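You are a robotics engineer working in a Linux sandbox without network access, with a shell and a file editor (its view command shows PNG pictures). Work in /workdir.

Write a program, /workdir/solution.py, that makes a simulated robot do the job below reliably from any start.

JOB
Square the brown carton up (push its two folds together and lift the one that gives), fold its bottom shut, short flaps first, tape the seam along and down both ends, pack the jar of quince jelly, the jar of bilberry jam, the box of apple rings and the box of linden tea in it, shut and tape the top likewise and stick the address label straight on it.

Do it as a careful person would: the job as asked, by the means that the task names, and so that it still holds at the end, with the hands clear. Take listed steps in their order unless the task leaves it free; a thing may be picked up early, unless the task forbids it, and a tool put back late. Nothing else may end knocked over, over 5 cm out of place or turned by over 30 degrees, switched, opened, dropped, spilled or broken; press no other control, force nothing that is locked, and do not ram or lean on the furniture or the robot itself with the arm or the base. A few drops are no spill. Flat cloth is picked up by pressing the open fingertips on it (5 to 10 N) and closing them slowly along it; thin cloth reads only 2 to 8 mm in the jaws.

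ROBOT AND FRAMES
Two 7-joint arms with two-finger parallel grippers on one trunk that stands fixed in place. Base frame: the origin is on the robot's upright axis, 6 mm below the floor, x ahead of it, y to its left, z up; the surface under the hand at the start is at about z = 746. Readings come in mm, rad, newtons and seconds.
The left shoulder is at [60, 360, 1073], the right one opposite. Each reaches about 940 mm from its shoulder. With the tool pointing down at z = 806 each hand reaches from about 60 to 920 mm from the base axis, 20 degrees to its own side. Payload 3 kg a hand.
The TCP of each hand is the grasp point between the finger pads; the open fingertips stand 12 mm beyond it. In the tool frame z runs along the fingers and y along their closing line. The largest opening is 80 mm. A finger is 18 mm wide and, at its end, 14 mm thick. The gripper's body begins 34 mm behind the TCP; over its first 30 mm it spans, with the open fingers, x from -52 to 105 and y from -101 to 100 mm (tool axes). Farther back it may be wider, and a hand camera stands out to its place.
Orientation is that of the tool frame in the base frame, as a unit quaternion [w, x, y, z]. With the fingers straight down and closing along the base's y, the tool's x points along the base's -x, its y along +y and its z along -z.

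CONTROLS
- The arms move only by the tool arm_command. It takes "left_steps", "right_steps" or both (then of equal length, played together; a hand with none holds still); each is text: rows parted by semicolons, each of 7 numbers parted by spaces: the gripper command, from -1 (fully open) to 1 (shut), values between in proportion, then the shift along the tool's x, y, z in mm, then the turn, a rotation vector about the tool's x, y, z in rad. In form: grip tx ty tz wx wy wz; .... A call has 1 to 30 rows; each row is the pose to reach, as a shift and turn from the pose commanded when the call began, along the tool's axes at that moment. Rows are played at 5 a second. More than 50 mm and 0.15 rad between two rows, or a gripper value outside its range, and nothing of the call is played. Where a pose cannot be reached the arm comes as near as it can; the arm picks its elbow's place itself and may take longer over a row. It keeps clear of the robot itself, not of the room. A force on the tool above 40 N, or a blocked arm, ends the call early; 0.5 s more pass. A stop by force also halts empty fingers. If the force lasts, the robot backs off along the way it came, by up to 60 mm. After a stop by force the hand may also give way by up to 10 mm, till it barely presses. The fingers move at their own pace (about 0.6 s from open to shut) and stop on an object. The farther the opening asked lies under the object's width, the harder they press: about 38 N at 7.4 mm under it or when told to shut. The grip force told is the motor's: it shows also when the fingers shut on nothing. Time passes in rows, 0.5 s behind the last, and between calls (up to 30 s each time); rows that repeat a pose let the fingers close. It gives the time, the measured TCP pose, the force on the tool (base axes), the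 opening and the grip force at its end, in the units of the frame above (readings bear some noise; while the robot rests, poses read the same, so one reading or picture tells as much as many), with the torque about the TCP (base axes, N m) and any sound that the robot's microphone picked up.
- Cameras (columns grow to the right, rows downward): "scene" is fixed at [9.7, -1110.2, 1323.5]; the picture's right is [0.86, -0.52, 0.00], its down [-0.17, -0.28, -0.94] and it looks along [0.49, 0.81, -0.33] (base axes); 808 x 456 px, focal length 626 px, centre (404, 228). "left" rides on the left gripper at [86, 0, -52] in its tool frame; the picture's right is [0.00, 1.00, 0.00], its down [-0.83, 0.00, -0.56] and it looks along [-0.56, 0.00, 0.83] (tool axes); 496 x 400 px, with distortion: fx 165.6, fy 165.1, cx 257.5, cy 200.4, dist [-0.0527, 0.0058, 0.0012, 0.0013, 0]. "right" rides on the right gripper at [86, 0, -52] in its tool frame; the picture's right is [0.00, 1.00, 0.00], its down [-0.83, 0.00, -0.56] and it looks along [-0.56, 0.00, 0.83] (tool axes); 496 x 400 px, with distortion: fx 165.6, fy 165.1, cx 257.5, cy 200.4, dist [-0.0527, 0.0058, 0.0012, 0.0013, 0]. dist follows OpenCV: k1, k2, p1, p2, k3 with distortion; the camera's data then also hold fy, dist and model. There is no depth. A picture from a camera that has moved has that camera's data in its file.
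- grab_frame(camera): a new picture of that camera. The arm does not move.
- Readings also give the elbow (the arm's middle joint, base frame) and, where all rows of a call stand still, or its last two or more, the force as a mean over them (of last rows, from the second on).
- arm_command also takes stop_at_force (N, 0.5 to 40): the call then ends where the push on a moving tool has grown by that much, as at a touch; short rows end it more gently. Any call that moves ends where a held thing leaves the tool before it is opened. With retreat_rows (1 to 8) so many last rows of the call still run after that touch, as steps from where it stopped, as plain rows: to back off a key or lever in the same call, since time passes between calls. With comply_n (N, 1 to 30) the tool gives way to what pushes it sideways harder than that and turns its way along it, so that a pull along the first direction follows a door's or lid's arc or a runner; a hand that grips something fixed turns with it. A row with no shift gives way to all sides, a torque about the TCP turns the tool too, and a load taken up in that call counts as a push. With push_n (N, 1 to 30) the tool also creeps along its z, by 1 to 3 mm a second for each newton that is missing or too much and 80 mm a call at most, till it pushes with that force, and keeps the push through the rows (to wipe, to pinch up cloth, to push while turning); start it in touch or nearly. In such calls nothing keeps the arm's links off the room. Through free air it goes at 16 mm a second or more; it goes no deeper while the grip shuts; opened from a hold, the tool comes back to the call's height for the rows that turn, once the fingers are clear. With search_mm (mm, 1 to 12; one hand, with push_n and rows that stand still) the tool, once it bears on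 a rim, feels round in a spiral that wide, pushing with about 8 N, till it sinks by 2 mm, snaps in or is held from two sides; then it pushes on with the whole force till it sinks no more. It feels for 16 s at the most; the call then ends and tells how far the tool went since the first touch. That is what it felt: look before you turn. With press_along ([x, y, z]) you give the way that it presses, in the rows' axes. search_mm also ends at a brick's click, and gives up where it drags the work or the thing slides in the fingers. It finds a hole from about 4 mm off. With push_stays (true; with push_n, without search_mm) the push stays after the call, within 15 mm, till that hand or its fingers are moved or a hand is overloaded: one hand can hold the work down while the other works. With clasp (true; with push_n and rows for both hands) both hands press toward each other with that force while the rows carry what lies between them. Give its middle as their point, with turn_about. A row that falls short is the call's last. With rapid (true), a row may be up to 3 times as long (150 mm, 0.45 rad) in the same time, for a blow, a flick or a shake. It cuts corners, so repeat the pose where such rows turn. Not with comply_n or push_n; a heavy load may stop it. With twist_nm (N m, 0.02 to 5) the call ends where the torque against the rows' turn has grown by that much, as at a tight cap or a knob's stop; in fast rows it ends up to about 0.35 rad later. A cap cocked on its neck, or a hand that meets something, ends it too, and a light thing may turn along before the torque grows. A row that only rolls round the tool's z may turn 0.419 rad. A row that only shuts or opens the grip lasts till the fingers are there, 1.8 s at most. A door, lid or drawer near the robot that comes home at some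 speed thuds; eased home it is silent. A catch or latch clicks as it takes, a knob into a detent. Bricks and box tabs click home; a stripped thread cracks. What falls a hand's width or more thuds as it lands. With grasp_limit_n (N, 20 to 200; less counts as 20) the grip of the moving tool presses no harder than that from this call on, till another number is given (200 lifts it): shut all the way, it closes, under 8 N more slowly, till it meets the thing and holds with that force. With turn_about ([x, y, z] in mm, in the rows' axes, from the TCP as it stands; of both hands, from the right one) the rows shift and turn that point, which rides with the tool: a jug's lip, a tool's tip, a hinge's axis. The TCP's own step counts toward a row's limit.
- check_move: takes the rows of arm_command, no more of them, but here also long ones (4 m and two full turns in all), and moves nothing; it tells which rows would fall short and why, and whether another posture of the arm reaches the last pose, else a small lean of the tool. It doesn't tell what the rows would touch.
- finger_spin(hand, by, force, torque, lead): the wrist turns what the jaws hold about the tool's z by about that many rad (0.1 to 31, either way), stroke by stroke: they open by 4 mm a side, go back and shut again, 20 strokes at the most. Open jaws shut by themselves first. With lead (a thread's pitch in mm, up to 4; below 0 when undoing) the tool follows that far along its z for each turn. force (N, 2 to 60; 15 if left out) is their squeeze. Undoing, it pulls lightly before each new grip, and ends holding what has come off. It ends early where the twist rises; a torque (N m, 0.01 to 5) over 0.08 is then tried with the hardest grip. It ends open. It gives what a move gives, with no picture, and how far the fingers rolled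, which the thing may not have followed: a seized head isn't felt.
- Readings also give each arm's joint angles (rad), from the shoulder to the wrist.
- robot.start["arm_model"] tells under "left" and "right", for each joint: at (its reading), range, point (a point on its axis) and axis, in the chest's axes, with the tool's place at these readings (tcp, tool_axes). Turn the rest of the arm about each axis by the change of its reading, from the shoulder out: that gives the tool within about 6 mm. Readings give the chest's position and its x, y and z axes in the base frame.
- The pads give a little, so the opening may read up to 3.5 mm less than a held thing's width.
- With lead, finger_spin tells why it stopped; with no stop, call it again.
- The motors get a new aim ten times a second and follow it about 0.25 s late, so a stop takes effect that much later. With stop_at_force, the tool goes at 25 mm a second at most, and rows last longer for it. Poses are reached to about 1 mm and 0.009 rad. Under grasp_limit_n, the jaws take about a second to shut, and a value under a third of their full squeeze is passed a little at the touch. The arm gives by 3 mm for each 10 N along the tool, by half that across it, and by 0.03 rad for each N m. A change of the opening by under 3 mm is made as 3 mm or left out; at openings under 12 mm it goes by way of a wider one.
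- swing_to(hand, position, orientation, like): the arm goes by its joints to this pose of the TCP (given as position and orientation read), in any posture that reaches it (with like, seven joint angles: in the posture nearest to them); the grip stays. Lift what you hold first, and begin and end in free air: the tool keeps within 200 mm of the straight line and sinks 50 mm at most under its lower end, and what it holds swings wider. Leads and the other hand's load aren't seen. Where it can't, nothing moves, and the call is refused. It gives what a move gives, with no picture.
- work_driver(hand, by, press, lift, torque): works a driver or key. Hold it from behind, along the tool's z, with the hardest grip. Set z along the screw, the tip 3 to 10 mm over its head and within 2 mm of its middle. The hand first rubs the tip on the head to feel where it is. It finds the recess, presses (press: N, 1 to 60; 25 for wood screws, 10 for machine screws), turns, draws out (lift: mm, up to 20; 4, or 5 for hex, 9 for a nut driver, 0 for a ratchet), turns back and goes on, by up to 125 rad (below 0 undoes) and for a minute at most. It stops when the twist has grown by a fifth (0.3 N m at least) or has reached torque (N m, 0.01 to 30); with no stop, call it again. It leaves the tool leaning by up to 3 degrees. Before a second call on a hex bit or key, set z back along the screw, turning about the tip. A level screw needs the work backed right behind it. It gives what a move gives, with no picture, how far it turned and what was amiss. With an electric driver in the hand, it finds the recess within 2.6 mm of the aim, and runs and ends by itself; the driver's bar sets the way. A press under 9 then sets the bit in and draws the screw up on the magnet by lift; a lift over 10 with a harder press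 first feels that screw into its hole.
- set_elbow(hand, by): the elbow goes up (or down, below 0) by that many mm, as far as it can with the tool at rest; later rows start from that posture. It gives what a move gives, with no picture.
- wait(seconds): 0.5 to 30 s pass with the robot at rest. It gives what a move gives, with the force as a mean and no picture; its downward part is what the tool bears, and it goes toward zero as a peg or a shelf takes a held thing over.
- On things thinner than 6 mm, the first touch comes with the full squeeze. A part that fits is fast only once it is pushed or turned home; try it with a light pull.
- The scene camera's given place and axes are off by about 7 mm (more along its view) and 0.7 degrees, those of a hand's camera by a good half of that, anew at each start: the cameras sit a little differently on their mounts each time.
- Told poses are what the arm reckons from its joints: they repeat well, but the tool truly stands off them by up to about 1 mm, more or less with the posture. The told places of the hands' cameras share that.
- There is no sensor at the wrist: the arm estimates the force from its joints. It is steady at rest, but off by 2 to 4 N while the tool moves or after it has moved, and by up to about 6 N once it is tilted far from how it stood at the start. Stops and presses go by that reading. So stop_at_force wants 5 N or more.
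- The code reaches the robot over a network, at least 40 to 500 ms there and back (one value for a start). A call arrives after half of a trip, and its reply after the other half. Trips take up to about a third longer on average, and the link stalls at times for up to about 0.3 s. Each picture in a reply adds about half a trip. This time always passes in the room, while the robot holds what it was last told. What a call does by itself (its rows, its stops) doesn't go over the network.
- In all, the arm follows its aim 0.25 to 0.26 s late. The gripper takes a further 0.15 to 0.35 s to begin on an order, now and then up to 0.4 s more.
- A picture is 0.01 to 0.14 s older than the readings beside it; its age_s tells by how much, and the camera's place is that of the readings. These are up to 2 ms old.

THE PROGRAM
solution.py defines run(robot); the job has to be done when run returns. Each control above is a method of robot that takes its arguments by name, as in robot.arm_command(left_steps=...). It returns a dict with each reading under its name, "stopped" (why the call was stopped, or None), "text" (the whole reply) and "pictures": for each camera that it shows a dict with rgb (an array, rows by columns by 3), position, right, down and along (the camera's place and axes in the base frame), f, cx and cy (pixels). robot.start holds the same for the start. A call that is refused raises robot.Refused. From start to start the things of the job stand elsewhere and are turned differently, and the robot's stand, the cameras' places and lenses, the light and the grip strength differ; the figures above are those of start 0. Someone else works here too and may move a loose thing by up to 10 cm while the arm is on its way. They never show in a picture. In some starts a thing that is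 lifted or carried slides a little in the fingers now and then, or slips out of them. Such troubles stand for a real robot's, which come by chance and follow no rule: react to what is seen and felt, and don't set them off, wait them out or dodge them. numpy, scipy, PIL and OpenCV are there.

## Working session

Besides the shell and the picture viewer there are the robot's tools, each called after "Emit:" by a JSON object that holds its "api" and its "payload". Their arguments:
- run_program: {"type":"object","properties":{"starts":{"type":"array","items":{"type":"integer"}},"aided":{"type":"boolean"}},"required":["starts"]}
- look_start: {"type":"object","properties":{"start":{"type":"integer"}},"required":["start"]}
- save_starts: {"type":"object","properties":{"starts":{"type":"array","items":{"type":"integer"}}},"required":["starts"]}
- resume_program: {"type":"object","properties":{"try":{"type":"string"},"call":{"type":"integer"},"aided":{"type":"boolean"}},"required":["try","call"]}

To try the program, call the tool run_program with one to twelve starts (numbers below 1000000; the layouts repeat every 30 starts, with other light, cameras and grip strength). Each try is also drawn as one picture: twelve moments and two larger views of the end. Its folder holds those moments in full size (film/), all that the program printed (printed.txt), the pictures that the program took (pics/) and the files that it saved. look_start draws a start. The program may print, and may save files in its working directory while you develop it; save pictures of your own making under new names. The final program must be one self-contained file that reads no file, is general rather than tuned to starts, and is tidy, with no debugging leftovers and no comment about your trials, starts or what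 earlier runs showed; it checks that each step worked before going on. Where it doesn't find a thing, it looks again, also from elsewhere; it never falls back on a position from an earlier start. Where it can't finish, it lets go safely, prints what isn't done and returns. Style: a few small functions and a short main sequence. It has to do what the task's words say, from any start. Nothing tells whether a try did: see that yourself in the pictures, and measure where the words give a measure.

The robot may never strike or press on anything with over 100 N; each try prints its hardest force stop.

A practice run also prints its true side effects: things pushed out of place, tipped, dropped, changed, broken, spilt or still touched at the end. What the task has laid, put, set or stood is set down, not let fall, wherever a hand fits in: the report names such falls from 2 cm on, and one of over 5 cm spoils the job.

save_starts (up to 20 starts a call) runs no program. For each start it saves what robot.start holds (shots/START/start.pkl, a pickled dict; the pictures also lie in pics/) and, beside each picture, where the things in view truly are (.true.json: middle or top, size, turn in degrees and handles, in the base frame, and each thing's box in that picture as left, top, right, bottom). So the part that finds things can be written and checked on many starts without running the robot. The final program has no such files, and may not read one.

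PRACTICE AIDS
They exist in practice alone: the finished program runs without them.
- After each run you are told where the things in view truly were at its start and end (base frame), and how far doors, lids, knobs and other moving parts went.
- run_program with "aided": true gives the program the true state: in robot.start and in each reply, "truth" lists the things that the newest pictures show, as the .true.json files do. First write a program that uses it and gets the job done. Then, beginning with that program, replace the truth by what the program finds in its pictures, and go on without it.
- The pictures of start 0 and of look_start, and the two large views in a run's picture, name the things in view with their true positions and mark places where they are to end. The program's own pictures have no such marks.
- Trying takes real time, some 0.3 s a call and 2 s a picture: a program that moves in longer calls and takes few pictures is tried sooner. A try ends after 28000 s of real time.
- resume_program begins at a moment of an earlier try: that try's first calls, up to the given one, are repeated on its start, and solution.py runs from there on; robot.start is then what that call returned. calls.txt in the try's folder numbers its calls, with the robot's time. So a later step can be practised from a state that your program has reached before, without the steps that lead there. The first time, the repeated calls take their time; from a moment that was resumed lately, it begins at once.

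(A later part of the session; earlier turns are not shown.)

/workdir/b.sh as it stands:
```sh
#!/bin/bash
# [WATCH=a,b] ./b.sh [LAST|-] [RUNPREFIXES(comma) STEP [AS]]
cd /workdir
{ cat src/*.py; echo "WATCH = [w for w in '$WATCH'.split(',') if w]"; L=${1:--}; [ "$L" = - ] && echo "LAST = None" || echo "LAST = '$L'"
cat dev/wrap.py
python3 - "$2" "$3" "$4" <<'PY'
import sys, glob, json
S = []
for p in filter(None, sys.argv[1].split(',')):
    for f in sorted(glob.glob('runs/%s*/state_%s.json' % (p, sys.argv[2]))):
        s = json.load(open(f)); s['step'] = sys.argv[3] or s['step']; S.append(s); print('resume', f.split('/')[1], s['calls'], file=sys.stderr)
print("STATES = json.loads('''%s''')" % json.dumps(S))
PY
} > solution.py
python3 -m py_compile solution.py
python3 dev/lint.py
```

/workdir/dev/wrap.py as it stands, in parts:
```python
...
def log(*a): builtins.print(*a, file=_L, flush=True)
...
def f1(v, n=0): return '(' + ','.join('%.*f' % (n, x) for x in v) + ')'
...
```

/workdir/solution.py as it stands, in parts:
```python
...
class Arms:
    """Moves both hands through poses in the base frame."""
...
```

```bash
cd /workdir && cat > dev/x41.py <<'E'

_lead = Arms.lead
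def lead(self, hand, *poses, **k):
    if hand == 'left' and k == dict(speed=50) and len(poses) in (7, 8):
        for p in poses:
            _lead(self, hand, p, **k); log('   elbow', f1(self.reply['left_elbow']), f1(self.reply['left_joint angles'], 2))
    else: _lead(self, hand, *poses, **k)
Arms.lead = lead
E
./b.sh square_up; cat dev/x41.py >> solution.py
```

```text
(no output)
```

Emit:
{"api": "run_program", "payload": {"starts": [134,135,136,133], "aided": true}}

```text
start 134: the program ran to its end; ended at 223 s after 110 calls; force stops 0; side effects: none; picture: runs/108_start134/film.png
truly, at the start (base frame, mm): brown carton middle [433.0, 77.0, 747.0], turned -91.0 degrees; jar of quince jelly middle [694.0, 50.0, 776.0], turned -164.0 degrees; brown carton inside top [389.0, 78.0, 834.0], turned -91.0 degrees; jar of bilberry jam middle [546.0, -272.0, 776.0], turned 86.0 degrees; box of apple rings middle [349.0, -289.0, 765.0], turned 153.0 degrees; box of linden tea middle [582.0, 356.0, 763.0], turned 70.0 degrees; address label middle [747.0, 255.0, 820.0], turned -60.0 degrees; brown carton left top flap middle [524.0, 110.0, 754.0], turned to 0.0 degrees (shut 90.0, open 0.0); label feeder middle [770.0, 268.0, 783.0], turned -60.0 degrees; brown carton left wall middle [434.0, 112.0, 754.0], turned to 2.0 degrees (shut 90.0, open 0.0); brown carton front top flap middle [527.0, 75.0, 747.0], turned to 0.0 degrees (shut 90.0, open 0.0); brown carton right top flap middle [519.0, -130.0, 750.0], turned to -0.0 degrees (shut 90.0, open 0.0); brown carton back top flap middle [523.0, -95.0, 757.0], turned to 0.0 degrees (shut 90.0, open 0.0); brown carton left bottom flap middle [344.0, 114.0, 754.0], turned to 0.0 degrees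 (shut 90.0, open 0.0); brown carton right wall middle [429.0, -128.0, 750.0], turned to 2.0 degrees (shut 90.0, open 0.0); brown carton back wall middle [429.0, -93.0, 757.0], turned to 178.0 degrees (shut 90.0, open 0.0)
truly, at the end (base frame, mm): brown carton middle [531.0, 70.0, 748.0], turned -91.0 degrees; jar of quince jelly middle [740.0, 420.0, 776.0], turned -164.0 degrees; jar of bilberry jam middle [662.0, -359.0, 776.0], turned 87.0 degrees; box of apple rings middle [349.0, -289.0, 765.0], turned 153.0 degrees; box of linden tea middle [582.0, 356.0, 763.0], turned 70.0 degrees; address label middle [747.0, 255.0, 820.0], turned -60.0 degrees; brown carton left wall middle [534.0, 184.0, 835.0], turned to 84.5 degrees (shut 90.0, open 0.0); brown carton back bottom flap middle [439.0, 56.0, 922.0], turned to 0.1 degrees (shut 90.0, open 0.0); brown carton left bottom flap middle [454.0, 158.0, 833.0], turned to 40.4 degrees (shut 90.0, open 0.0); brown carton back wall middle [533.0, 54.0, 921.0], turned to 95.5 degrees (shut 90.0, open 0.0); brown carton left top flap middle [624.0, 183.0, 834.0], turned to 0.0 degrees (shut 90.0, open 0.0); brown carton back top flap middle [627.0, 53.0, 920.0], turned to 0.1 degrees (shut 90.0, open 0.0); brown carton right bottom flap middle [440.0, -58.0, 835.0], turned to -0.0 degrees (shut 90.0, open 0.0); brown carton right wall middle [530.0, -59.0, 835.0], turned to 84.5 degrees (shut 90.0, open 0.0); blue tape gun middle [508.0, -456.0, 774.0], turned -15.0 degrees; brown carton right top flap middle [620.0, -61.0, 833.0], turned to -0.0 degrees (shut 90.0, open 0.0)
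truly, parts that move: brown carton left top flap turns from 90 (shut) to 0 (open) degrees: 0 at the start, 0 to 0 on the way, 0 at the end; brown carton left wall turns from 90 (shut) to 0 (open) degrees: 2 at the start, 2 to 95 on the way, 84.5 at the end; brown carton front top flap turns from 90 (shut) to 0 (open) degrees: 0 at the start, 0 to 0 on the way, 0 at the end; brown carton right top flap turns from 90 (shut) to 0 (open) degrees: -0 at the start, -0 to -0 on the way, -0 at the end; brown carton back top flap turns from 90 (shut) to 0 (open) degrees: 0 at the start, 0 to 0.1 on the way, 0.1 at the end; brown carton left bottom flap turns from 90 (shut) to 0 (open) degrees: 0 at the start, 0 to 77.9 on the way, 40.4 at the end; brown carton right wall turns from 90 (shut) to 0 (open) degrees: 2 at the start, 2 to 95 on the way, 84.5 at the end; brown carton back wall turns from 90 (shut) to 0 (open) degrees: 178 at the start, 85 to 178 on the way, 95.5 at the end

start 135: the program ran to its end; ended at 288 s after 166 calls; force stops 0; side effects: none; picture: runs/108_start135/film.png
truly, at the start (base frame, mm): brown carton middle [612.0, 16.0, 749.0], turned -91.0 degrees; jar of quince jelly middle [807.0, 4.0, 778.0], turned 26.0 degrees; brown carton inside top [567.0, 17.0, 835.0], turned -91.0 degrees; jar of bilberry jam middle [778.0, -317.0, 778.0], turned 4.0 degrees; box of apple rings middle [537.0, -330.0, 767.0], turned 19.0 degrees; box of linden tea middle [574.0, 313.0, 765.0], turned 155.0 degrees; address label middle [746.0, 316.0, 822.0], turned -105.0 degrees; brown carton right wall middle [608.0, -189.0, 752.0], turned to 2.0 degrees (shut 90.0, open 0.0); brown carton back wall middle [608.0, -154.0, 758.0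], turned to 178.0 degrees (shut 90.0, open 0.0); brown carton right bottom flap middle [518.0, -187.0, 752.0], turned to -0.0 degrees (shut 90.0, open 0.0); brown carton back bottom flap middle [515.0, -152.0, 758.0], turned to 0.0 degrees (shut 90.0, open 0.0); brown carton right top flap middle [698.0, -191.0, 752.0], turned to -0.0 degrees (shut 90.0, open 0.0); brown carton back top flap middle [702.0, -156.0, 758.0], turned to 0.0 degrees (shut 90.0, open 0.0); brown carton left bottom flap middle [523.0, 53.0, 755.0], turned to 0.0 degrees (shut 90.0, open 0.0); blue tape gun middle [673.0, -475.0, 776.0], turned 16.0 degrees; brown carton left wall middle [613.0, 51.0, 755.0], turned to 2.0 degrees (shut 90.0, open 0.0)
truly, at the end (base frame, mm): brown carton middle [576.0, 48.0, 749.0], turned -91.0 degrees; jar of quince jelly middle [616.0, 461.0, 778.0], turned 26.0 degrees; jar of bilberry jam middle [778.0, -317.0, 778.0], turned 4.0 degrees; box of apple rings middle [560.0, -620.0, 767.0], turned 20.0 degrees; box of linden tea middle [759.0, 462.0, 765.0], turned 5.0 degrees; address label middle [746.0, 316.0, 822.0], turned -105.0 degrees; brown carton left bottom flap middle [500.0, 134.0, 835.0], turned to 42.3 degrees (shut 90.0, open 0.0); brown carton back bottom flap middle [484.0, 34.0, 923.0], turned to 0.1 degrees (shut 90.0, open 0.0); brown carton left wall middle [579.0, 163.0, 836.0], turned to 85.0 degrees (shut 90.0, open 0.0); brown carton back wall middle [578.0, 33.0, 923.0], turned to 95.0 degrees (shut 90.0, open 0.0); brown carton right bottom flap middle [486.0, -80.0, 837.0], turned to -0.0 degrees (shut 90.0, open 0.0); brown carton right wall middle [576.0, -81.0, 836.0], turned to 85.0 degrees (shut 90.0, open 0.0); brown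 carton left top flap middle [668.0, 162.0, 835.0], turned to 0.0 degrees (shut 90.0, open 0.0); brown carton back top flap middle [672.0, 32.0, 921.0], turned to 0.1 degrees (shut 90.0, open 0.0); brown carton right top flap middle [666.0, -82.0, 835.0], turned to -0.0 degrees (shut 90.0, open 0.0); brown carton front bottom flap middle [483.0, 49.0, 749.0], turned to -1.6 degrees (shut 90.0, open 0.0)
truly, parts that move: brown carton right wall turns from 90 (shut) to 0 (open) degrees: 2 at the start, 2 to 94.4 on the way, 85 at the end; brown carton back wall turns from 90 (shut) to 0 (open) degrees: 178 at the start, 85.6 to 178 on the way, 95 at the end; brown carton right bottom flap turns from 90 (shut) to 0 (open) degrees: -0 at the start, -0 to -0 on the way, -0 at the end; brown carton back bottom flap turns from 90 (shut) to 0 (open) degrees: 0 at the start, 0 to 0.1 on the way, 0.1 at the end; brown carton right top flap turns from 90 (shut) to 0 (open) degrees: -0 at the start, -0 to -0 on the way, -0 at the end; brown carton back top flap turns from 90 (shut) to 0 (open) degrees: 0 at the start, 0 to 0.1 on the way, 0.1 at the end; brown carton left bottom flap turns from 90 (shut) to 0 (open) degrees: 0 at the start, 0 to 82.2 on the way, 42.3 at the end; brown carton left wall turns from 90 (shut) to 0 (open) degrees: 2 at the start, 2 to 94.4 on the way, 85 at the end

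start 136: the program ran to its end; ended at 353 s after 220 calls; force stops 0; side effects: none; picture: runs/108_start136/film.png
truly, at the start (base frame, mm): brown carton middle [610.0, 17.0, 750.0], turned -69.0 degrees; jar of quince jelly middle [649.0, 253.0, 779.0], turned 54.0 degrees; brown carton inside top [568.0, 1.0, 836.0], turned -69.0 degrees; jar of bilberry jam middle [835.0, -336.0, 779.0], turned -18.0 degrees; box of apple rings middle [695.0, -337.0, 768.0], turned -63.0 degrees; box of linden tea middle [543.0, 240.0, 766.0], turned 170.0 degrees; address label middle [785.0, 201.0, 823.0], turned -107.0 degrees; brown carton back bottom flap middle [582.0, -175.0, 759.0], turned to 0.0 degrees (shut 90.0, open 0.0); label feeder middle [810.0, 193.0, 785.0], turned -107.0 degrees; brown carton right bottom flap middle [598.0, -207.0, 753.0], turned to -0.0 degrees (shut 90.0, open 0.0); brown carton left top flap middle [681.0, 81.0, 756.0], turned to 0.0 degrees (shut 90.0, open 0.0); brown carton back wall middle [670.0, -142.0, 759.0], turned to 178.0 degrees (shut 90.0, open 0.0); brown carton left wall middle [597.0, 50.0, 756.0], turned to 2.0 degrees (shut 90.0, open 0.0); brown carton right wall middle [682.0, -175.0, 753.0], turned to 2.0 degrees (shut 90.0, open 0.0); brown carton front top flap middle [698.0, 50.0, 750.0], turned to 0.0 degrees (shut 90.0, open 0.0); brown carton front bottom flap middle [522.0, -16.0, 750.0], turned to 0.0 degrees (shut 90.0, open 0.0)
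truly, at the end (base frame, mm): brown carton middle [628.0, 35.0, 792.0], turned -84.0 degrees; jar of quince jelly middle [758.0, 380.0, 779.0], turned 54.0 degrees; jar of bilberry jam middle [601.0, -662.0, 779.0], turned -108.0 degrees; box of apple rings middle [599.0, -441.0, 768.0], turned -33.0 degrees; box of linden tea middle [500.0, 461.0, 766.0], turned 169.0 degrees; address label middle [785.0, 201.0, 823.0], turned -107.0 degrees; brown carton back bottom flap middle [551.0, -62.0, 946.0], turned to -0.6 degrees (shut 90.0, open 0.0); brown carton left bottom flap middle [545.0, 73.0, 898.0], turned to 38.0 degrees (shut 90.0, open 0.0); brown carton left wall middle [623.0, 106.0, 909.0], turned to 79.9 degrees (shut 90.0, open 0.0); brown carton right bottom flap middle [559.0, -133.0, 829.0], turned to -0.2 degrees (shut 90.0, open 0.0); brown carton back wall middle [644.0, -50.0, 943.0], turned to 100.1 degrees (shut 90.0, open 0.0); brown carton left top flap middle [712.0, 116.0, 905.0], turned to 1.5 degrees (shut 90.0, open 0.0); brown carton right wall middle [649.0, -121.0, 826.0], turned to 79.9 degrees (shut 90.0, open 0.0); brown carton back top flap middle [737.0, -38.0, 939.0], turned to 0.0 degrees (shut 90.0, open 0.0); brown carton front bottom flap middle [535.0, 24.0, 791.0], turned to -5.3 degrees (shut 90.0, open 0.0); brown carton right top flap middle [738.0, -110.0, 822.0], turned to -0.0 degrees (shut 90.0, open 0.0)
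truly, parts that move: brown carton back bottom flap turns from 90 (shut) to 0 (open) degrees: 0 at the start, -0.6 to 0 on the way, -0.6 at the end; brown carton right bottom flap turns from 90 (shut) to 0 (open) degrees: -0 at the start, -0.2 to -0 on the way, -0.2 at the end; brown carton left top flap turns from 90 (shut) to 0 (open) degrees: 0 at the start, 0 to 1.5 on the way, 1.5 at the end; brown carton back wall turns from 90 (shut) to 0 (open) degrees: 178 at the start, 87.5 to 178 on the way, 100.1 at the end; brown carton left wall turns from 90 (shut) to 0 (open) degrees: 2 at the start, 2 to 92.5 on the way, 79.9 at the end; brown carton right wall turns from 90 (shut) to 0 (open) degrees: 2 at the start, 2 to 92.5 on the way, 79.9 at the end; brown carton front top flap turns from 90 (shut) to 0 (open) degrees: 0 at the start, 0 to 0 on the way, 0 at the end; brown carton front bottom flap turns from 90 (shut) to 0 (open) degrees: 0 at the start, -5.3 to 0.2 on the way, -5.3 at the end
FAILED square_up

start 133: the program ran to its end; ended at 253 s after 135 calls; force stops 0; side effects: none; picture: runs/108_start133/film.png
truly, at the start (base frame, mm): brown carton middle [606.0, -83.0, 735.0], turned -110.0 degrees; jar of quince jelly middle [479.0, 197.0, 764.0], turned -160.0 degrees; brown carton inside top [564.0, -68.0, 822.0], turned -110.0 degrees; jar of bilberry jam middle [368.0, -206.0, 764.0], turned 82.0 degrees; box of apple rings middle [437.0, -399.0, 753.0], turned 92.0 degrees; box of linden tea middle [599.0, 168.0, 751.0], turned 153.0 degrees; address label middle [742.0, 166.0, 808.0], turned -72.0 degrees; brown carton back top flap middle [635.0, -275.0, 745.0], turned to 0.0 degrees (shut 90.0, open 0.0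); brown carton back wall middle [547.0, -243.0, 745.0], turned to 178.0 degrees (shut 90.0, open 0.0); leaflet middle [840.0, -210.0, 866.0], turned -112.0 degrees; label feeder middle [767.0, 174.0, 771.0], turned -72.0 degrees; brown carton back bottom flap middle [459.0, -210.0, 745.0], turned to 0.0 degrees (shut 90.0, open 0.0); brown carton front top flap middle [694.0, -116.0, 735.0], turned to 0.0 degrees (shut 90.0, open 0.0); brown carton left top flap middle [703.0, -81.0, 742.0], turned to 0.0 degrees (shut 90.0, open 0.0); brown carton left bottom flap middle [534.0, -19.0, 742.0], turned to 0.0 degrees (shut 90.0, open 0.0); brown carton left wall middle [618.0, -50.0, 742.0], turned to 2.0 degrees (shut 90.0, open 0.0)
truly, at the end (base frame, mm): brown carton middle [533.0, 49.0, 736.0], turned -87.0 degrees; jar of quince jelly middle [682.0, 300.0, 764.0], turned -160.0 degrees; jar of bilberry jam middle [702.0, -479.0, 764.0], turned 82.0 degrees; box of apple rings middle [437.0, -399.0, 753.0], turned 92.0 degrees; box of linden tea middle [780.0, 360.0, 751.0], turned 154.0 degrees; address label middle [742.0, 166.0, 808.0], turned -72.0 degrees; brown carton left wall middle [529.0, 162.0, 823.0], turned to 84.1 degrees (shut 90.0, open 0.0); brown carton left bottom flap middle [450.0, 131.0, 821.0], turned to 40.2 degrees (shut 90.0, open 0.0); brown carton back bottom flap middle [443.0, 27.0, 910.0], turned to 0.1 degrees (shut 90.0, open 0.0); brown carton back wall middle [537.0, 32.0, 909.0], turned to 95.9 degrees (shut 90.0, open 0.0); brown carton left top flap middle [618.0, 167.0, 822.0], turned to 0.0 degrees (shut 90.0, open 0.0); brown carton right bottom flap middle [452.0, -86.0, 824.0], turned to -0.0 degrees (shut 90.0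, open 0.0); brown carton right wall middle [541.0, -81.0, 823.0], turned to 84.1 degrees (shut 90.0, open 0.0); brown carton back top flap middle [630.0, 37.0, 908.0], turned to 0.1 degrees (shut 90.0, open 0.0); brown carton right top flap middle [631.0, -76.0, 821.0], turned to -0.0 degrees (shut 90.0, open 0.0); brown carton front bottom flap middle [440.0, 45.0, 736.0], turned to -2.2 degrees (shut 90.0, open 0.0)
truly, parts that move: brown carton back top flap turns from 90 (shut) to 0 (open) degrees: 0 at the start, 0 to 0.1 on the way, 0.1 at the end; brown carton back wall turns from 90 (shut) to 0 (open) degrees: 178 at the start, 85.6 to 178 on the way, 95.9 at the end; brown carton back bottom flap turns from 90 (shut) to 0 (open) degrees: 0 at the start, 0 to 0.1 on the way, 0.1 at the end; brown carton front top flap turns from 90 (shut) to 0 (open) degrees: 0 at the start, 0 to 0 on the way, 0 at the end; brown carton left top flap turns from 90 (shut) to 0 (open) degrees: 0 at the start, 0 to 0 on the way, 0 at the end; brown carton left bottom flap turns from 90 (shut) to 0 (open) degrees: 0 at the start, 0 to 79.6 on the way, 40.2 at the end; brown carton left wall turns from 90 (shut) to 0 (open) degrees: 2 at the start, 2 to 94.4 on the way, 84.1 at the end; brown carton front bottom flap turns from 90 (shut) to 0 (open) degrees: 0 at the start, -2.2 to 0.1 on the way, -2.2 at the end
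```

```bash
cd /workdir && for s in 136 133; do grep "^squaring" runs/108_start$s/log.txt | cut -c1-40; grep "   elbow\|RETRY\|leant" runs/108_start$s/log.txt | cut -c1-150; done; for s in 134 135; do grep -B5 -A2 "stopped" runs/108_start$s/log.txt | cut -c1-190 | head -12; done
```

```text
squaring(630.0,-20.0,15.0) room 24 foldi
   elbow (277,360,1317) (-0.12,0.48,0.34,2.42,1.84,1.17,0.21)
   elbow (272,352,1321) (-0.11,0.47,0.38,2.46,2.05,1.13,0.14)
   elbow (271,344,1322) (-0.08,0.46,0.41,2.48,2.26,1.11,0.06)
   elbow (271,336,1321) (-0.06,0.47,0.45,2.48,2.47,1.09,-0.02)
   elbow (273,328,1319) (-0.03,0.48,0.47,2.46,2.67,1.09,-0.08)
   elbow (277,324,1314) (-0.02,0.51,0.51,2.44,2.86,1.09,-0.17)
   elbow (334,517,1155) (-0.76,1.19,1.10,2.37,2.86,0.95,-0.96)
   elbow (334,517,1155) (-0.76,1.19,1.10,2.37,2.85,0.95,-0.96)
   elbow (328,524,1162) (-0.79,1.17,1.10,2.37,2.74,0.81,-0.89)
[133] 255s attempt>square_up:1201 L(520,41,851) e(0,0,0) F(-1,1,2) g0 E(321,534,1164) ## the left forearm leant on something, up to 16 N | stopped in 
RETRY square_up: stopped in row 3 (left hand): the arm was blocked (forearm on something outside); the commanded pose is now the measured one
[134] 256s clear_hands>let_go>grip:516 L(520,41,852) e(0,-0,0) F(-2,0,2) g22 E(321,534,1164) ## the left forearm leant on something, up to 8 N
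[134] 256s clear_hands>let_go>grip:516 L(520,41,852) e(0,-0,0) F(-2,0,2) g22 E(321,534,1164) ## the left forearm leant on something, up to 8 N
[135] 257s attempt>clear_hands>let_go:518 L(518,40,852) e(0,0,0) F(-2,2,1) g22 E(321,534,1165) ## the left forearm leant on something, up to 29 N | st
[136] 259s clear_hands>let_go>grip:516 R(663,-144,934) e(-0,0,1) F(-0,-2,-0) g72 E(321,534,1165) ## the left forearm leant on something, up to 15 N
[136] 259s clear_hands>let_go>grip:516 R(663,-144,934) e(-0,0,1) F(-0,-2,-0) g72 E(321,534,1165) ## the left forearm leant on something, up to 15 N
[137] 261s attempt>clear_hands>let_go:518 R(664,-152,1003) e(1,-7,70) F(-0,1,-1) g72 E(321,534,1165) ## the left forearm leant on something, up to 12 
[137] 261s attempt>clear_hands>let_go:518 R(664,-152,1003) e(0,0,0) F(-0,1,-1) g72 E(321,534,1165) ## the left forearm leant on something, up to 12 N
[138] 263s attempt>clear_hands>home:1589 ## left hand out of reach, approached as far as the arm can: row 1 | the left forearm leant on something, up 
RETRY square_up: the carton is not to be seen
RETRY square_up: the carton is not to be seen
squaring(525.0,40.0,3.0) room 25 folding
   elbow (266,405,1323) (-0.34,0.45,0.30,2.54,1.42,1.28,0.18)
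   elbow (259,400,1329) (-0.33,0.43,0.34,2.62,1.61,1.25,0.12)
   elbow (256,393,1332) (-0.32,0.41,0.38,2.67,1.81,1.23,0.05)
   elbow (254,385,1334) (-0.30,0.40,0.42,2.70,2.02,1.22,-0.01)
   elbow (256,378,1334) (-0.28,0.41,0.47,2.72,2.22,1.22,-0.07)
   elbow (257,371,1333) (-0.26,0.41,0.51,2.73,2.43,1.23,-0.12)
   elbow (262,369,1329) (-0.26,0.44,0.56,2.72,2.62,1.24,-0.18)
   elbow (262,369,1330) (-0.26,0.44,0.56,2.72,2.62,1.24,-0.17)
   elbow (258,373,1332) (-0.28,0.42,0.53,2.72,2.43,1.22,-0.12)
   elbow (257,380,1333) (-0.29,0.41,0.48,2.71,2.22,1.21,-0.07)
   elbow (256,387,1333) (-0.32,0.41,0.44,2.69,2.01,1.21,-0.00)
   elbow (257,394,1332) (-0.33,0.41,0.40,2.66,1.81,1.22,0.06)
   elbow (260,402,1328) (-0.35,0.43,0.35,2.61,1.60,1.25,0.12)
   elbow (265,408,1323) (-0.35,0.45,0.32,2.55,1.42,1.28,0.18)
   elbow (260,422,1323) (-0.40,0.45,0.26,2.54,1.32,1.33,0.19)
```

```bash
cd /workdir && wc -l src/*.py && cat src/f_poses.py src/g_plan.py
```

```text
   87 src/a_geo.py
   96 src/b_shapes.py
  186 src/c_vision.py
  187 src/d_arms.py
  187 src/e_bench.py
   84 src/f_poses.py
  321 src/g_plan.py
  176 src/h_carton.py
  104 src/i_tape.py
   57 src/j_pack.py
   87 src/k_label.py
   38 src/z_main.py
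 1610 total
# ------------------------------------------------------------------ hand poses at the carton
# The carton's frame stands on the table under its middle, with y along its length.

FLAT_TO_TUBE = shift(y=HALF_WIDTH)
GUN_GRIP = shift(-30, -17, 25) @ turn(Y, -15) @ DOWN
BEHIND_PLATE = [shift(-51, -17, 27) @ turn(Y, 8) @ turn(Z, roll) for roll in (0, 180)]
SECOND_GRIP = shift(-80, -17, 26) @ turn(Y, -20) @ turn(Z, 180) @ DOWN
ON_LYING_LID = [shift(30, 0, 27) @ turn(Y, tilt) @ turn(Z, yaw) @ DOWN for tilt, yaw in ((22, 180), (47, 0))]
LAYING_OVER = shift(-24, 0, 47) @ turn(Y, -60) @ turn(Z, 180) @ DOWN
ROLLER = np.array([142.5, -51.5, 29])
LABEL_PLACE = level(40, 0, TOP_RIM + CARD, -90)


def fold_push(hand, angle, depth=0):
    """The fingertips' edge in the notch of a fold, with the short walls at an angle. The left fold stays down."""
    if hand == 'left':
        lean = np.interp(angle, (20, 50, 92), (12, 15, 38))
        height = 18 * sin(lean) + np.interp(lean, (12, 26, 38), (0, 2.5, 8.5))
        return tips((0, HALF_LENGTH + CARD * sin(angle) - depth * cos(angle), height), aim(hand, lean, 90), -9)
    radius = 2 * HALF_WIDTH - depth
    return tips((0, -HALF_LENGTH - radius * cos(angle), CARD + radius * sin(angle)), aim(hand, 6, 90), -9)


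def fold_side(hand):
    """The same fingertips on the table, just outside the flat carton's fold."""
    return shift(0, SIDE[hand] * 12, -8 * (hand == 'right')) @ fold_push(hand, 2)


def flap_tuck(angle):
    """The left fingertips on the lying carton's left bottom flap."""
    point = -46.5 - 55 * cos(angle) - CARD * sin(angle), HALF_LENGTH - 55 * sin(angle) + CARD * cos(angle), 103
    return tips(point, turn(Z, angle / 2) @ aim('left', 80, -90))


def clasp(hand, height, roll, off=0):
    """Open fingertips on an end wall, rolled about the carton's length, with the wrist raised."""
    tilt = 14 * cos(roll)
    point = 0, SIDE[hand] * (HALF_LENGTH + off + 7 * abs(sin(tilt))), 0
    return shift(z=height) @ turn(Y, roll) @ tips(point, aim(hand, 90 - tilt, -90))


def on_flap(hinge, angle, radius):
    """Distance from the carton's middle and height over the hinge of a spot on a flap's outer face."""
    return hinge - radius * sin(angle) + CARD * cos(angle), radius * cos(angle) + CARD * sin(angle)


def edge_press(hand, angle, depth):
    """Shut fingers on the free edge of the short flap on the hand's side."""
    along, height = on_flap(HALF_LENGTH - 2 * cos(angle), angle, FLAP - 2 * sin(angle))
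    return tips((-2, SIDE[hand] * along, height - CARD - depth), aim(hand, pitch=22), -9)


def short_press(hand, angle):
    """The right hand from the side on its short flap, or the open left one from above, at last astride both."""
    if hand == 'left':
        along, height = on_flap(HALF_LENGTH, angle, 78)
        return tips((2, along, height - CARD), aim(hand, np.interp(angle, (72, 92), (15, 0)), pitch=22), -9, 42)
    along, height = on_flap(HALF_LENGTH - 5, min(angle + 5, 88), 30)
    return tips((-87, -along, height - CARD), aim(hand, 80, -90), -9)


def long_pinch(hand, angle, off=0):
    """A hand from the side round the end of a long flap: the right has the near one, the left the far one."""
    pose = shift(-HALF_WIDTH) @ turn(Y, angle) @ shift(-2, -110 - off, 72) @ aim('right', 80, -90)
    return turn(Z, 90 + 90 * SIDE[hand]) @ pose


def long_press(hand, angle, rise=0):
    """Shut fingers from above on the same long flap."""
    across, height = on_flap(HALF_WIDTH, angle, 68)
    orientation = aim('right', 20 if hand == 'right' else 0, 90)
    return turn(Z, 90 + 90 * SIDE[hand]) @ tips((-across, -95, height + rise), orientation, 9, -12)


def label_pinch(swivel=0, tilt=0):
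    """The left hand from the side round a corner of the label, in the label's frame. A tilt dips the free edge."""
    return tips((-48, 22, 0), turn(X, -tilt) @ turn(Z, swivel) @ aim('left', 59))


def gun_at(along, height, pitch, grip=GUN_GRIP):
    """The right hand with the gun's roller over the seam (along x), the gun's nose pitched down."""
    return shift(along, 0, height) @ turn(Y, pitch) @ turn(X, 90) @ shift(*-ROLLER) @ grip


# ------------------------------------------------------------------ where to work

# The places (x, y, yaw) of the carton at which the arms can do each part of the work, and the ideal one.
# For taping they lie on an arc about the right shoulder, where neither the wrist nor the elbow comes to its end.
PLACES = {'squaring': ([(x, y, yaw) for x, y, yaw in grid(range(435, 631, 15), range(-80, 141, 15), range(-18, 19, 3))
                        if x - max(6 * yaw, -3 * yaw) > 430], (530, 50, 0)),
          'folding': (grid(range(440, 601, 10), range(-90, 61, 10), (0,)), (510, 0, 0)),
          'taping': ([(60 + r * cos(a), r * sin(a) - 360, a + 54) for r in range(620, 671, 10) for a in range(34, 58)],
                     (510, 90, 99))}


def filled(corners, spacing):
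    """Points that fill the box round some corners."""
    return grid(*(np.linspace(low, high, int((high - low) / spacing) + 2)
                  for low, high in zip(corners.min(0), corners.max(0))))


def hand_cloud(poses, gap=80, spacing=12):
    points = np.vstack([filled(part, spacing) for part in hand_parts(gap)])
    return np.vstack([apply(pose, points) for pose in poses])


def thinned(*clouds):
    """Fewer points for the same space; they stay dense near the table, where things stand."""
    points = np.vstack(clouds)
    cells = np.where(points[:, 2:] < 90, 12, 36)
    return points[np.unique((points / cells).round() * cells, axis=0, return_index=True)[1]]


def spaces():
    """The space that each part of the work takes up, as points in the carton's frame."""
    squaring = [*both(fold_side).values(), fold_push('left', 92), flap_tuck(80), *both(clasp, 105, -45, 18).values()]
    folding = [pose for poses in (both(clasp, 104, -180, 18), both(clasp, 86, 0, 18),
                                  both(long_pinch, 70, frame=shift(z=WALL))) for pose in poses.values()]
    labelling = [turn(Z, 90) @ above(LABEL_PLACE, 18) @ label_pinch(tilt=9)]
    taping = [level(0, 0, TOP_RIM + CARD, -90) @ gun_at(*place) for place in (TO_FAR_END[-1], CUT[0], CUT[-1])]
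    gun = apply(inv(GUN_GRIP), np.vstack([part.corners for part in SHAPES['tape gun']]))
    return {'squaring': thinned(apply(inv(FLAT_TO_TUBE), filled(FLAT[0].corners, 30)), hand_cloud(squaring)),
            'folding': thinned(*(disc(0, 0, r, 10, 100) for r in (50, 100, 152)), hand_cloud(folding + labelling)),
            'taping': thinned(filled(TOP_UP[0].corners, 30), *(apply(pose, gun) for pose in taping), hand_cloud(taping))}


def choose_spot(bench, space, places, ideal):
    """The place near the ideal one that keeps a space clear of what stays put, with the carton well on the table."""
    def cost(place):
        spot = level(*place[:2], bench.top, place[2])
        room = bench.room(apply(spot, space), FIXED).min()
        tight = max(0, 25 - room) + 3 * max(0, 8 - room) + 2 * max(0, 115 - bench.inset(spot[:3, 3]))
        return tight + norm(np.subtract(place, ideal) * (1, 1, 6)) / 12
    x, y, yaw = min(places, key=cost)
    return level(x, y, bench.top, yaw)


def slide_path(bench, start, goal):
    """Poses that take the flat carton to a goal, by the way that keeps it farthest from what stays put."""
    sheet = filled(FLAT[0].corners, 30)[::2]
    spin = wrap(yaw_of(goal) - yaw_of(start))

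    def path(x, y, part):
        via = shift(x, y) @ start @ turn(Z, part * spin)
        return [between(a, b, t) for a, b in ((start, via), (via, goal)) for t in np.linspace(1 / 6, 1, 6)]

    def cost(poses):
        room = bench.room(np.array([apply(pose, sheet) for pose in poses]), FIXED).min(1)
        middles = np.array([start, *poses])[:, :3, 3]
        return (np.sum(np.maximum(0, 20 - room) ** 2) + np.sum(np.maximum(0, 100 - bench.inset(middles)) ** 2)
                + norm(np.diff(middles, axis=0), axis=1).sum())
    return min((path(*via) for via in grid(range(-120, 81, 40), range(-120, 121, 40), (0, .5))), key=cost)


def plan(bench):
    """Choose where to square, fold and tape the carton. Gives the points that have to be clear for that."""
    space = spaces()
    bench.spots = {work: choose_spot(bench, space[work], *PLACES[work]) for work in space}
    start = bench.at['carton']
    path = [start] + slide_path(bench, start, bench.spots['squaring'] @ inv(FLAT_TO_TUBE))
    return np.vstack([*(apply(bench.spots[work], space[work]) for work in space),
                      thinned(*(apply(pose, filled(FLAT[0].corners, 30)) for pose in path)),
                      hand_cloud([bench.at['tape gun'] @ GUN_GRIP])])


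# ------------------------------------------------------------------ carrying the goods


def size_of(bench, name):
    return np.ptp(np.vstack([part.corners for part in bench.shapes[name]]), axis=0)


def width_of(bench, name):
    """How wide a thing is where it is gripped."""
    return 22 if name == 'tape gun' else 44 if name in JARS else size_of(bench, name)[1]


def grip_room(bench, name, grip):
    """The least distance of the open hand at a grip from any other thing, the table or a wall beside it."""
    points = hand_cloud([grip, above(grip, 60)], width_of(bench, name) + 20, 20)
    sideways = bench.inset(points * Y + bench.table.corners.mean(0) * X)
    return np.min([bench.room(points, set(bench.at) - {name}), points[:, 2] - bench.top + 8, sideways + 80])


def grip_cost(bench, name, grip):
    """Near zero for a grip that is easy to reach, shuts level and leaves room to every other thing."""
    hand, room = bench.hand_for[name], grip_room(bench, name, grip)
    return (max(strain(hand, grip), strain(hand, grip @ DRAWN_BACK)) + abs(twist_of(hand, grip) - 20) / 90
            + 50 * abs(grip[2, 1]) + max(0, 15 - room) + 10 * max(0, 7 - room))


def grips_on(bench, name):
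    """The grips on the gun's handle, on a jar's end or across a box. A lying or hemmed-in jar is taken aslant."""
    lying = bench.overturned(name) and bench.shapes[name] not in JAR_ON_LID
    if name == 'tape gun':
        grips = [UPSIDE_DOWN @ grip for grip in BEHIND_PLATE] if lying else [shift(4) @ GUN_GRIP]
    elif lying:
        grips = ON_LYING_LID
    else:
        yaws = range(0, 360, 15 if name in JARS else 180)
        grips = [level(0, 0, size_of(bench, name)[2] - 5, yaw) @ DOWN for yaw in yaws]
    if name in JARS and all(grip_room(bench, name, bench.at[name] @ grip) < 4 for grip in grips):
        grips = [shift(-40 * lying) @ grip @ turn(Y, tilt) for grip in grips for tilt in (-44, -22, 22, 44)]
    return [eased(bench.hand_for[name], bench.at[name] @ grip) for grip in grips]


def choose_grip(bench, name):
    return min(grips_on(bench, name), key=lambda grip: grip_cost(bench, name, grip))


def cramped(bench, name, grip):
    """Whether a grip is too near to other things or, for the gun, to the robot."""
    return grip_room(bench, name, grip) < 4 or name == 'tape gun' and reach_to('right', grip[:3, 3]) < 310


def drag_clear(bench, name, grip):
    """Drag a thing under the shut fingertips to where there is room for a grip."""
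    arms, hand, start = bench.arms, bench.hand_for[name], bench.at[name]
    body = apply(start, np.vstack([filled(part.corners, 25) for part in bench.shapes[name]]))
    highest = max((part.corners for part in bench.shapes[name]), key=lambda corners: corners[:, 2].max())

    def cost(way):
        room = bench.room(body + np.linspace(way / 6, way, 6)[:, None], set(bench.at) - {name}).min(1)
        tight = np.maximum(0, 6 - room).sum() + max(0, 50 - bench.inset(start[:3, 3] + way))
        near = max(0, 380 - reach_to(hand, grip[:3, 3] + way))
        return 5 * tight + near + grip_cost(bench, name, shift(*way) @ grip) + norm(way) / 10
    way = shift(*min(grid(range(-160, 161, 20), range(-160, 161, 20), (0,)), key=cost))
    spot = *highest.mean(0)[:2], highest[:, 2].max()
    press = min((start @ tips(spot, turn(Z, yaw) @ DOWN) for yaw in range(0, 360, 30)),
                key=lambda pose: grip_cost(bench, name, pose) + grip_cost(bench, name, way @ pose))
    arms.opening[hand] = 0
    bench.travel({hand: above(press, 12)}, 150)
    arms.lead(hand, press, speed=10)
    press = arms.bear([hand], 2.5)[hand]
    arms.lead(hand, way @ press, stop_at_force=25)
    arms.lead(hand, above(way @ press, 60), speed=50)
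    bench.at[name] = way @ start


def tip_gun(bench):
    """Lay the gun over by its roll where it stands on edge: onto its side plate, if there is room."""
    arms, gun = bench.arms, bench.at['tape gun']

    def room(side):
        points = apply(gun, grid(range(-150, 151, 50), side * np.arange(80, 241, 40), (20,)))
        return min(*bench.room(points, set(bench.at) - {'tape gun'}), *bench.inset(points) + 150, 10 + side)
    side = max((1, -1), key=room)
    foot = gun @ shift(y=side * 28)
    grip = min((gun @ level(0, 0, 97, yaw) @ DOWN for yaw in (0, 180)), key=lambda pose: strain('right', pose))
    bench.travel({'right': above(grip, 60)})
    arms.feel('right', grip)
    arms.grip(['right'], 0)
    arms.lead('right', *(foot @ turn(X, -side * angle) @ inv(foot) @ grip for angle in (17, 34, 50)), spin=20)
    arms.let_go(['right'])
    bench.find_lost('tape gun')


def close_in(bench, name):
    """Come down round a thing and shut the fingers; the gun's handle is slid along till its roll bears on them."""
    arms, hand, width = bench.arms, bench.hand_for[name], width_of(bench, name)
    back = shift(*bench.at[name][:3, 0] * (0 if name in GOODS else -16))
    arms.opening[hand] = width + 20
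    bench.travel({hand: above(back @ choose_grip(bench, name), 45)}, 130)
    if name in GOODS and not (bench.in_place(name, bench.look([hand]), within=6) or bench.overturned(name)):
        raise Blocked(f'the {name} has moved')
    grip = min(grips_on(bench, name), key=lambda pose: apart(pose, arms.aimed[hand]))
    arms.feel(hand, back @ grip)
    if name not in GOODS:
        arms.grip([hand], width + 8)
        arms.lead(hand, grip, speed=25)
    arms.grip([hand], 0, 20 if name in GOODS else 200)
    if not -5 < arms.gap(hand) - width < (10 if name in JARS else 5):
        raise Blocked(f'the {name} is not between the fingers')
    return grip


def take(bench, name):
    """Grip a thing, wherever it has got to meanwhile. Gives the grip."""
    for _ in range(6):
        bench.arms.opening[bench.hand_for[name]] = 80
        if bench.shapes[name] in GUN_ON_EDGE:
            tip_gun(bench)
            continue
        bench.approach(name, lambda: {bench.hand_for[name]: above(choose_grip(bench, name), 85)})
        grip = choose_grip(bench, name)
        try:
            if name in JARS or not cramped(bench, name, grip):
                return close_in(bench, name)
            drag_clear(bench, name, grip)
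        except Blocked:
            bench.arms.let_go([bench.hand_for[name]])
            bench.locate(name)
    raise Failed(f'the {name} could not be gripped')


def set_down(bench, name, held, place, hand):
    """Stand a held thing on the table and let go of it."""
    grip = place @ inv(held)
    bench.travel({hand: above(grip, 40)})
    bench.arms.feel(hand, grip, 20)
    bench.arms.let_go([hand])
    bench.at[name] = place


def parking_place(bench, name, held):
    """A place for a held thing near by, well on the table and out of the way."""
    start, hand, others = bench.at[name], bench.hand_for[name], set(bench.at) - {name}
    spots = grid(range(280, 960, 20), SIDE[hand] * np.arange(0, 700, 20), (bench.top,))
    inset, work = bench.inset(spots), KDTree(bench.busy).query(spots + Z * 45)[0]
    rough = (4 * np.maximum(0, 75 - work) + 2 * np.maximum(0, 85 - bench.room(spots + Z * 10, others))
             + 4 * np.maximum(0, 40 - inset) + np.maximum(0, 150 - inset) / 4
             + np.maximum(0, reach_to(hand, spots) - 720) + norm(spots - start[:3, 3], axis=1) / 30)
    grips = [inv(held), ON_LYING_LID[0]] if bench.overturned(name) else [inv(held)]
    body = filled(bench.shapes[name][0].corners, 25)

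    def cost(index, place):
        tight = max(0, 15 - bench.room(apply(place, body), others).min())
        return (rough[index] + 20 * tight + abs(yaw_of(inv(start) @ place)) / 40
                + 2 * sum(grip_cost(bench, name, place @ grip) for grip in grips))
    options = [(index, level(*spots[index], yaw_of(start) + spin))
               for index in np.argsort(rough)[:80:2] for spin in range(-180, 180, 30)]
    return min(options, key=lambda option: cost(*option))[1]


def turn_gun_over(bench, held):
    """Pass the overturned gun to the left hand, which takes it from the other side and lays it down."""
    arms, name = bench.arms, 'tape gun'
    space = thinned(*(filled(part.corners, 30) for part in SHAPES[name]), hand_cloud([SECOND_GRIP]))

    def cost(place):
        room = bench.room(apply(place, space), set(bench.at) - {name}).min()
        return strain('left', place @ SECOND_GRIP) - min(room, bench.inset(place[:3, 3]) - 40)
    places = grid(range(400, 701, 30), range(-330, -119, 30), (bench.top,), range(-20, 101, 20))
    place = min((level(*place) for place in places), key=cost)
    hanging = shift(*place[:2, 3], bench.top + 260) @ turn(Y, 90) @ turn(X, -90)
    bench.travel({'right': hanging @ inv(held), 'left': hanging @ SECOND_GRIP @ shift(z=-90)})
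    arms.lead('left', hanging @ SECOND_GRIP, speed=50)
    arms.grip(['left'], 0)
    if abs(arms.gap('left') - width_of(bench, name)) > 5:
        arms.let_go(['left'])
        raise Failed('the left hand has missed the gun')
    arms.let_go(['right'])
    bench.shapes[name] = SHAPES[name]
    arms.lead('right', shift(y=-150) @ arms.aimed['right'])
    bench.home(['right'], 560)
    set_down(bench, name, inv(SECOND_GRIP), place, 'left')
    bench.home(['left'])


def righted(bench, name, held):
    """The form and the pose in the hand with which an overturned jar is set down: from lid to side to foot."""
    if bench.shapes[name] in JAR_ON_LID:
        if held[2, 2] < -cos(10):
            return TUMBLED[name][0], inv(LAYING_OVER)
    elif inv(held)[0, 3] > 0:
        return SHAPES[name], held @ ON_SIDE
    return bench.shapes[name], held


def carry(bench, name, use=None):
    """Pick a thing up for use(hand, held), with held its pose in the hand, or else to set it aside.

    What slips is fetched again, what had to be taken askew is set down for a fresh grip, and the gun is put back.
    """
    arms, origin = bench.arms, None
    for _ in range(8):
        grip = take(bench, name)
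        hand, held = bench.hand_for[name], inv(grip) @ bench.at[name]
        origin = bench.at[name] if origin is None or name in GOODS else origin
        try:
            arms.lead(hand, above(grip, 100), speed=100)
            if bench.overturned(name) and name not in JARS:
                turn_gun_over(bench, held @ UPSIDE_DOWN)
                continue
            if bench.overturned(name):
                bench.shapes[name], held = righted(bench, name, held)
            elif use and name not in GOODS:
                use(hand, held)
                use = None
            elif use and held[2, 2] < -cos(3):
                return use(hand, held)
            set_down(bench, name, held, parking_place(bench, name, held) if name in GOODS else origin, hand)
            if not use and not bench.overturned(name):
                return
        except Slipped:
            arms.opening = dict.fromkeys(SIDE, 80)
            bench.at[name] = level(*arms.pose(hand)[:2, 3], bench.top, yaw_of(arms.pose(hand) @ held))
            bench.find_lost(name)
        except Failed:
            bench.home()
            set_down(bench, name, held, origin, hand)
            raise
    raise Failed(f'the {name} keeps slipping')


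def make_room(bench):
    """Set aside the goods that stand where the work is to be done, or nearly out of reach."""
    bench.busy = plan(bench)
    for name in sorted(GOODS, key=lambda name: -size_of(bench, name)[2]):
        if bench.room(bench.busy, [name]).min() < 18 or stretch(bench.hand_for[name], choose_grip(bench, name)) > 680:
            bench.home()
            carry(bench, name)
            bench.locate(name)
```

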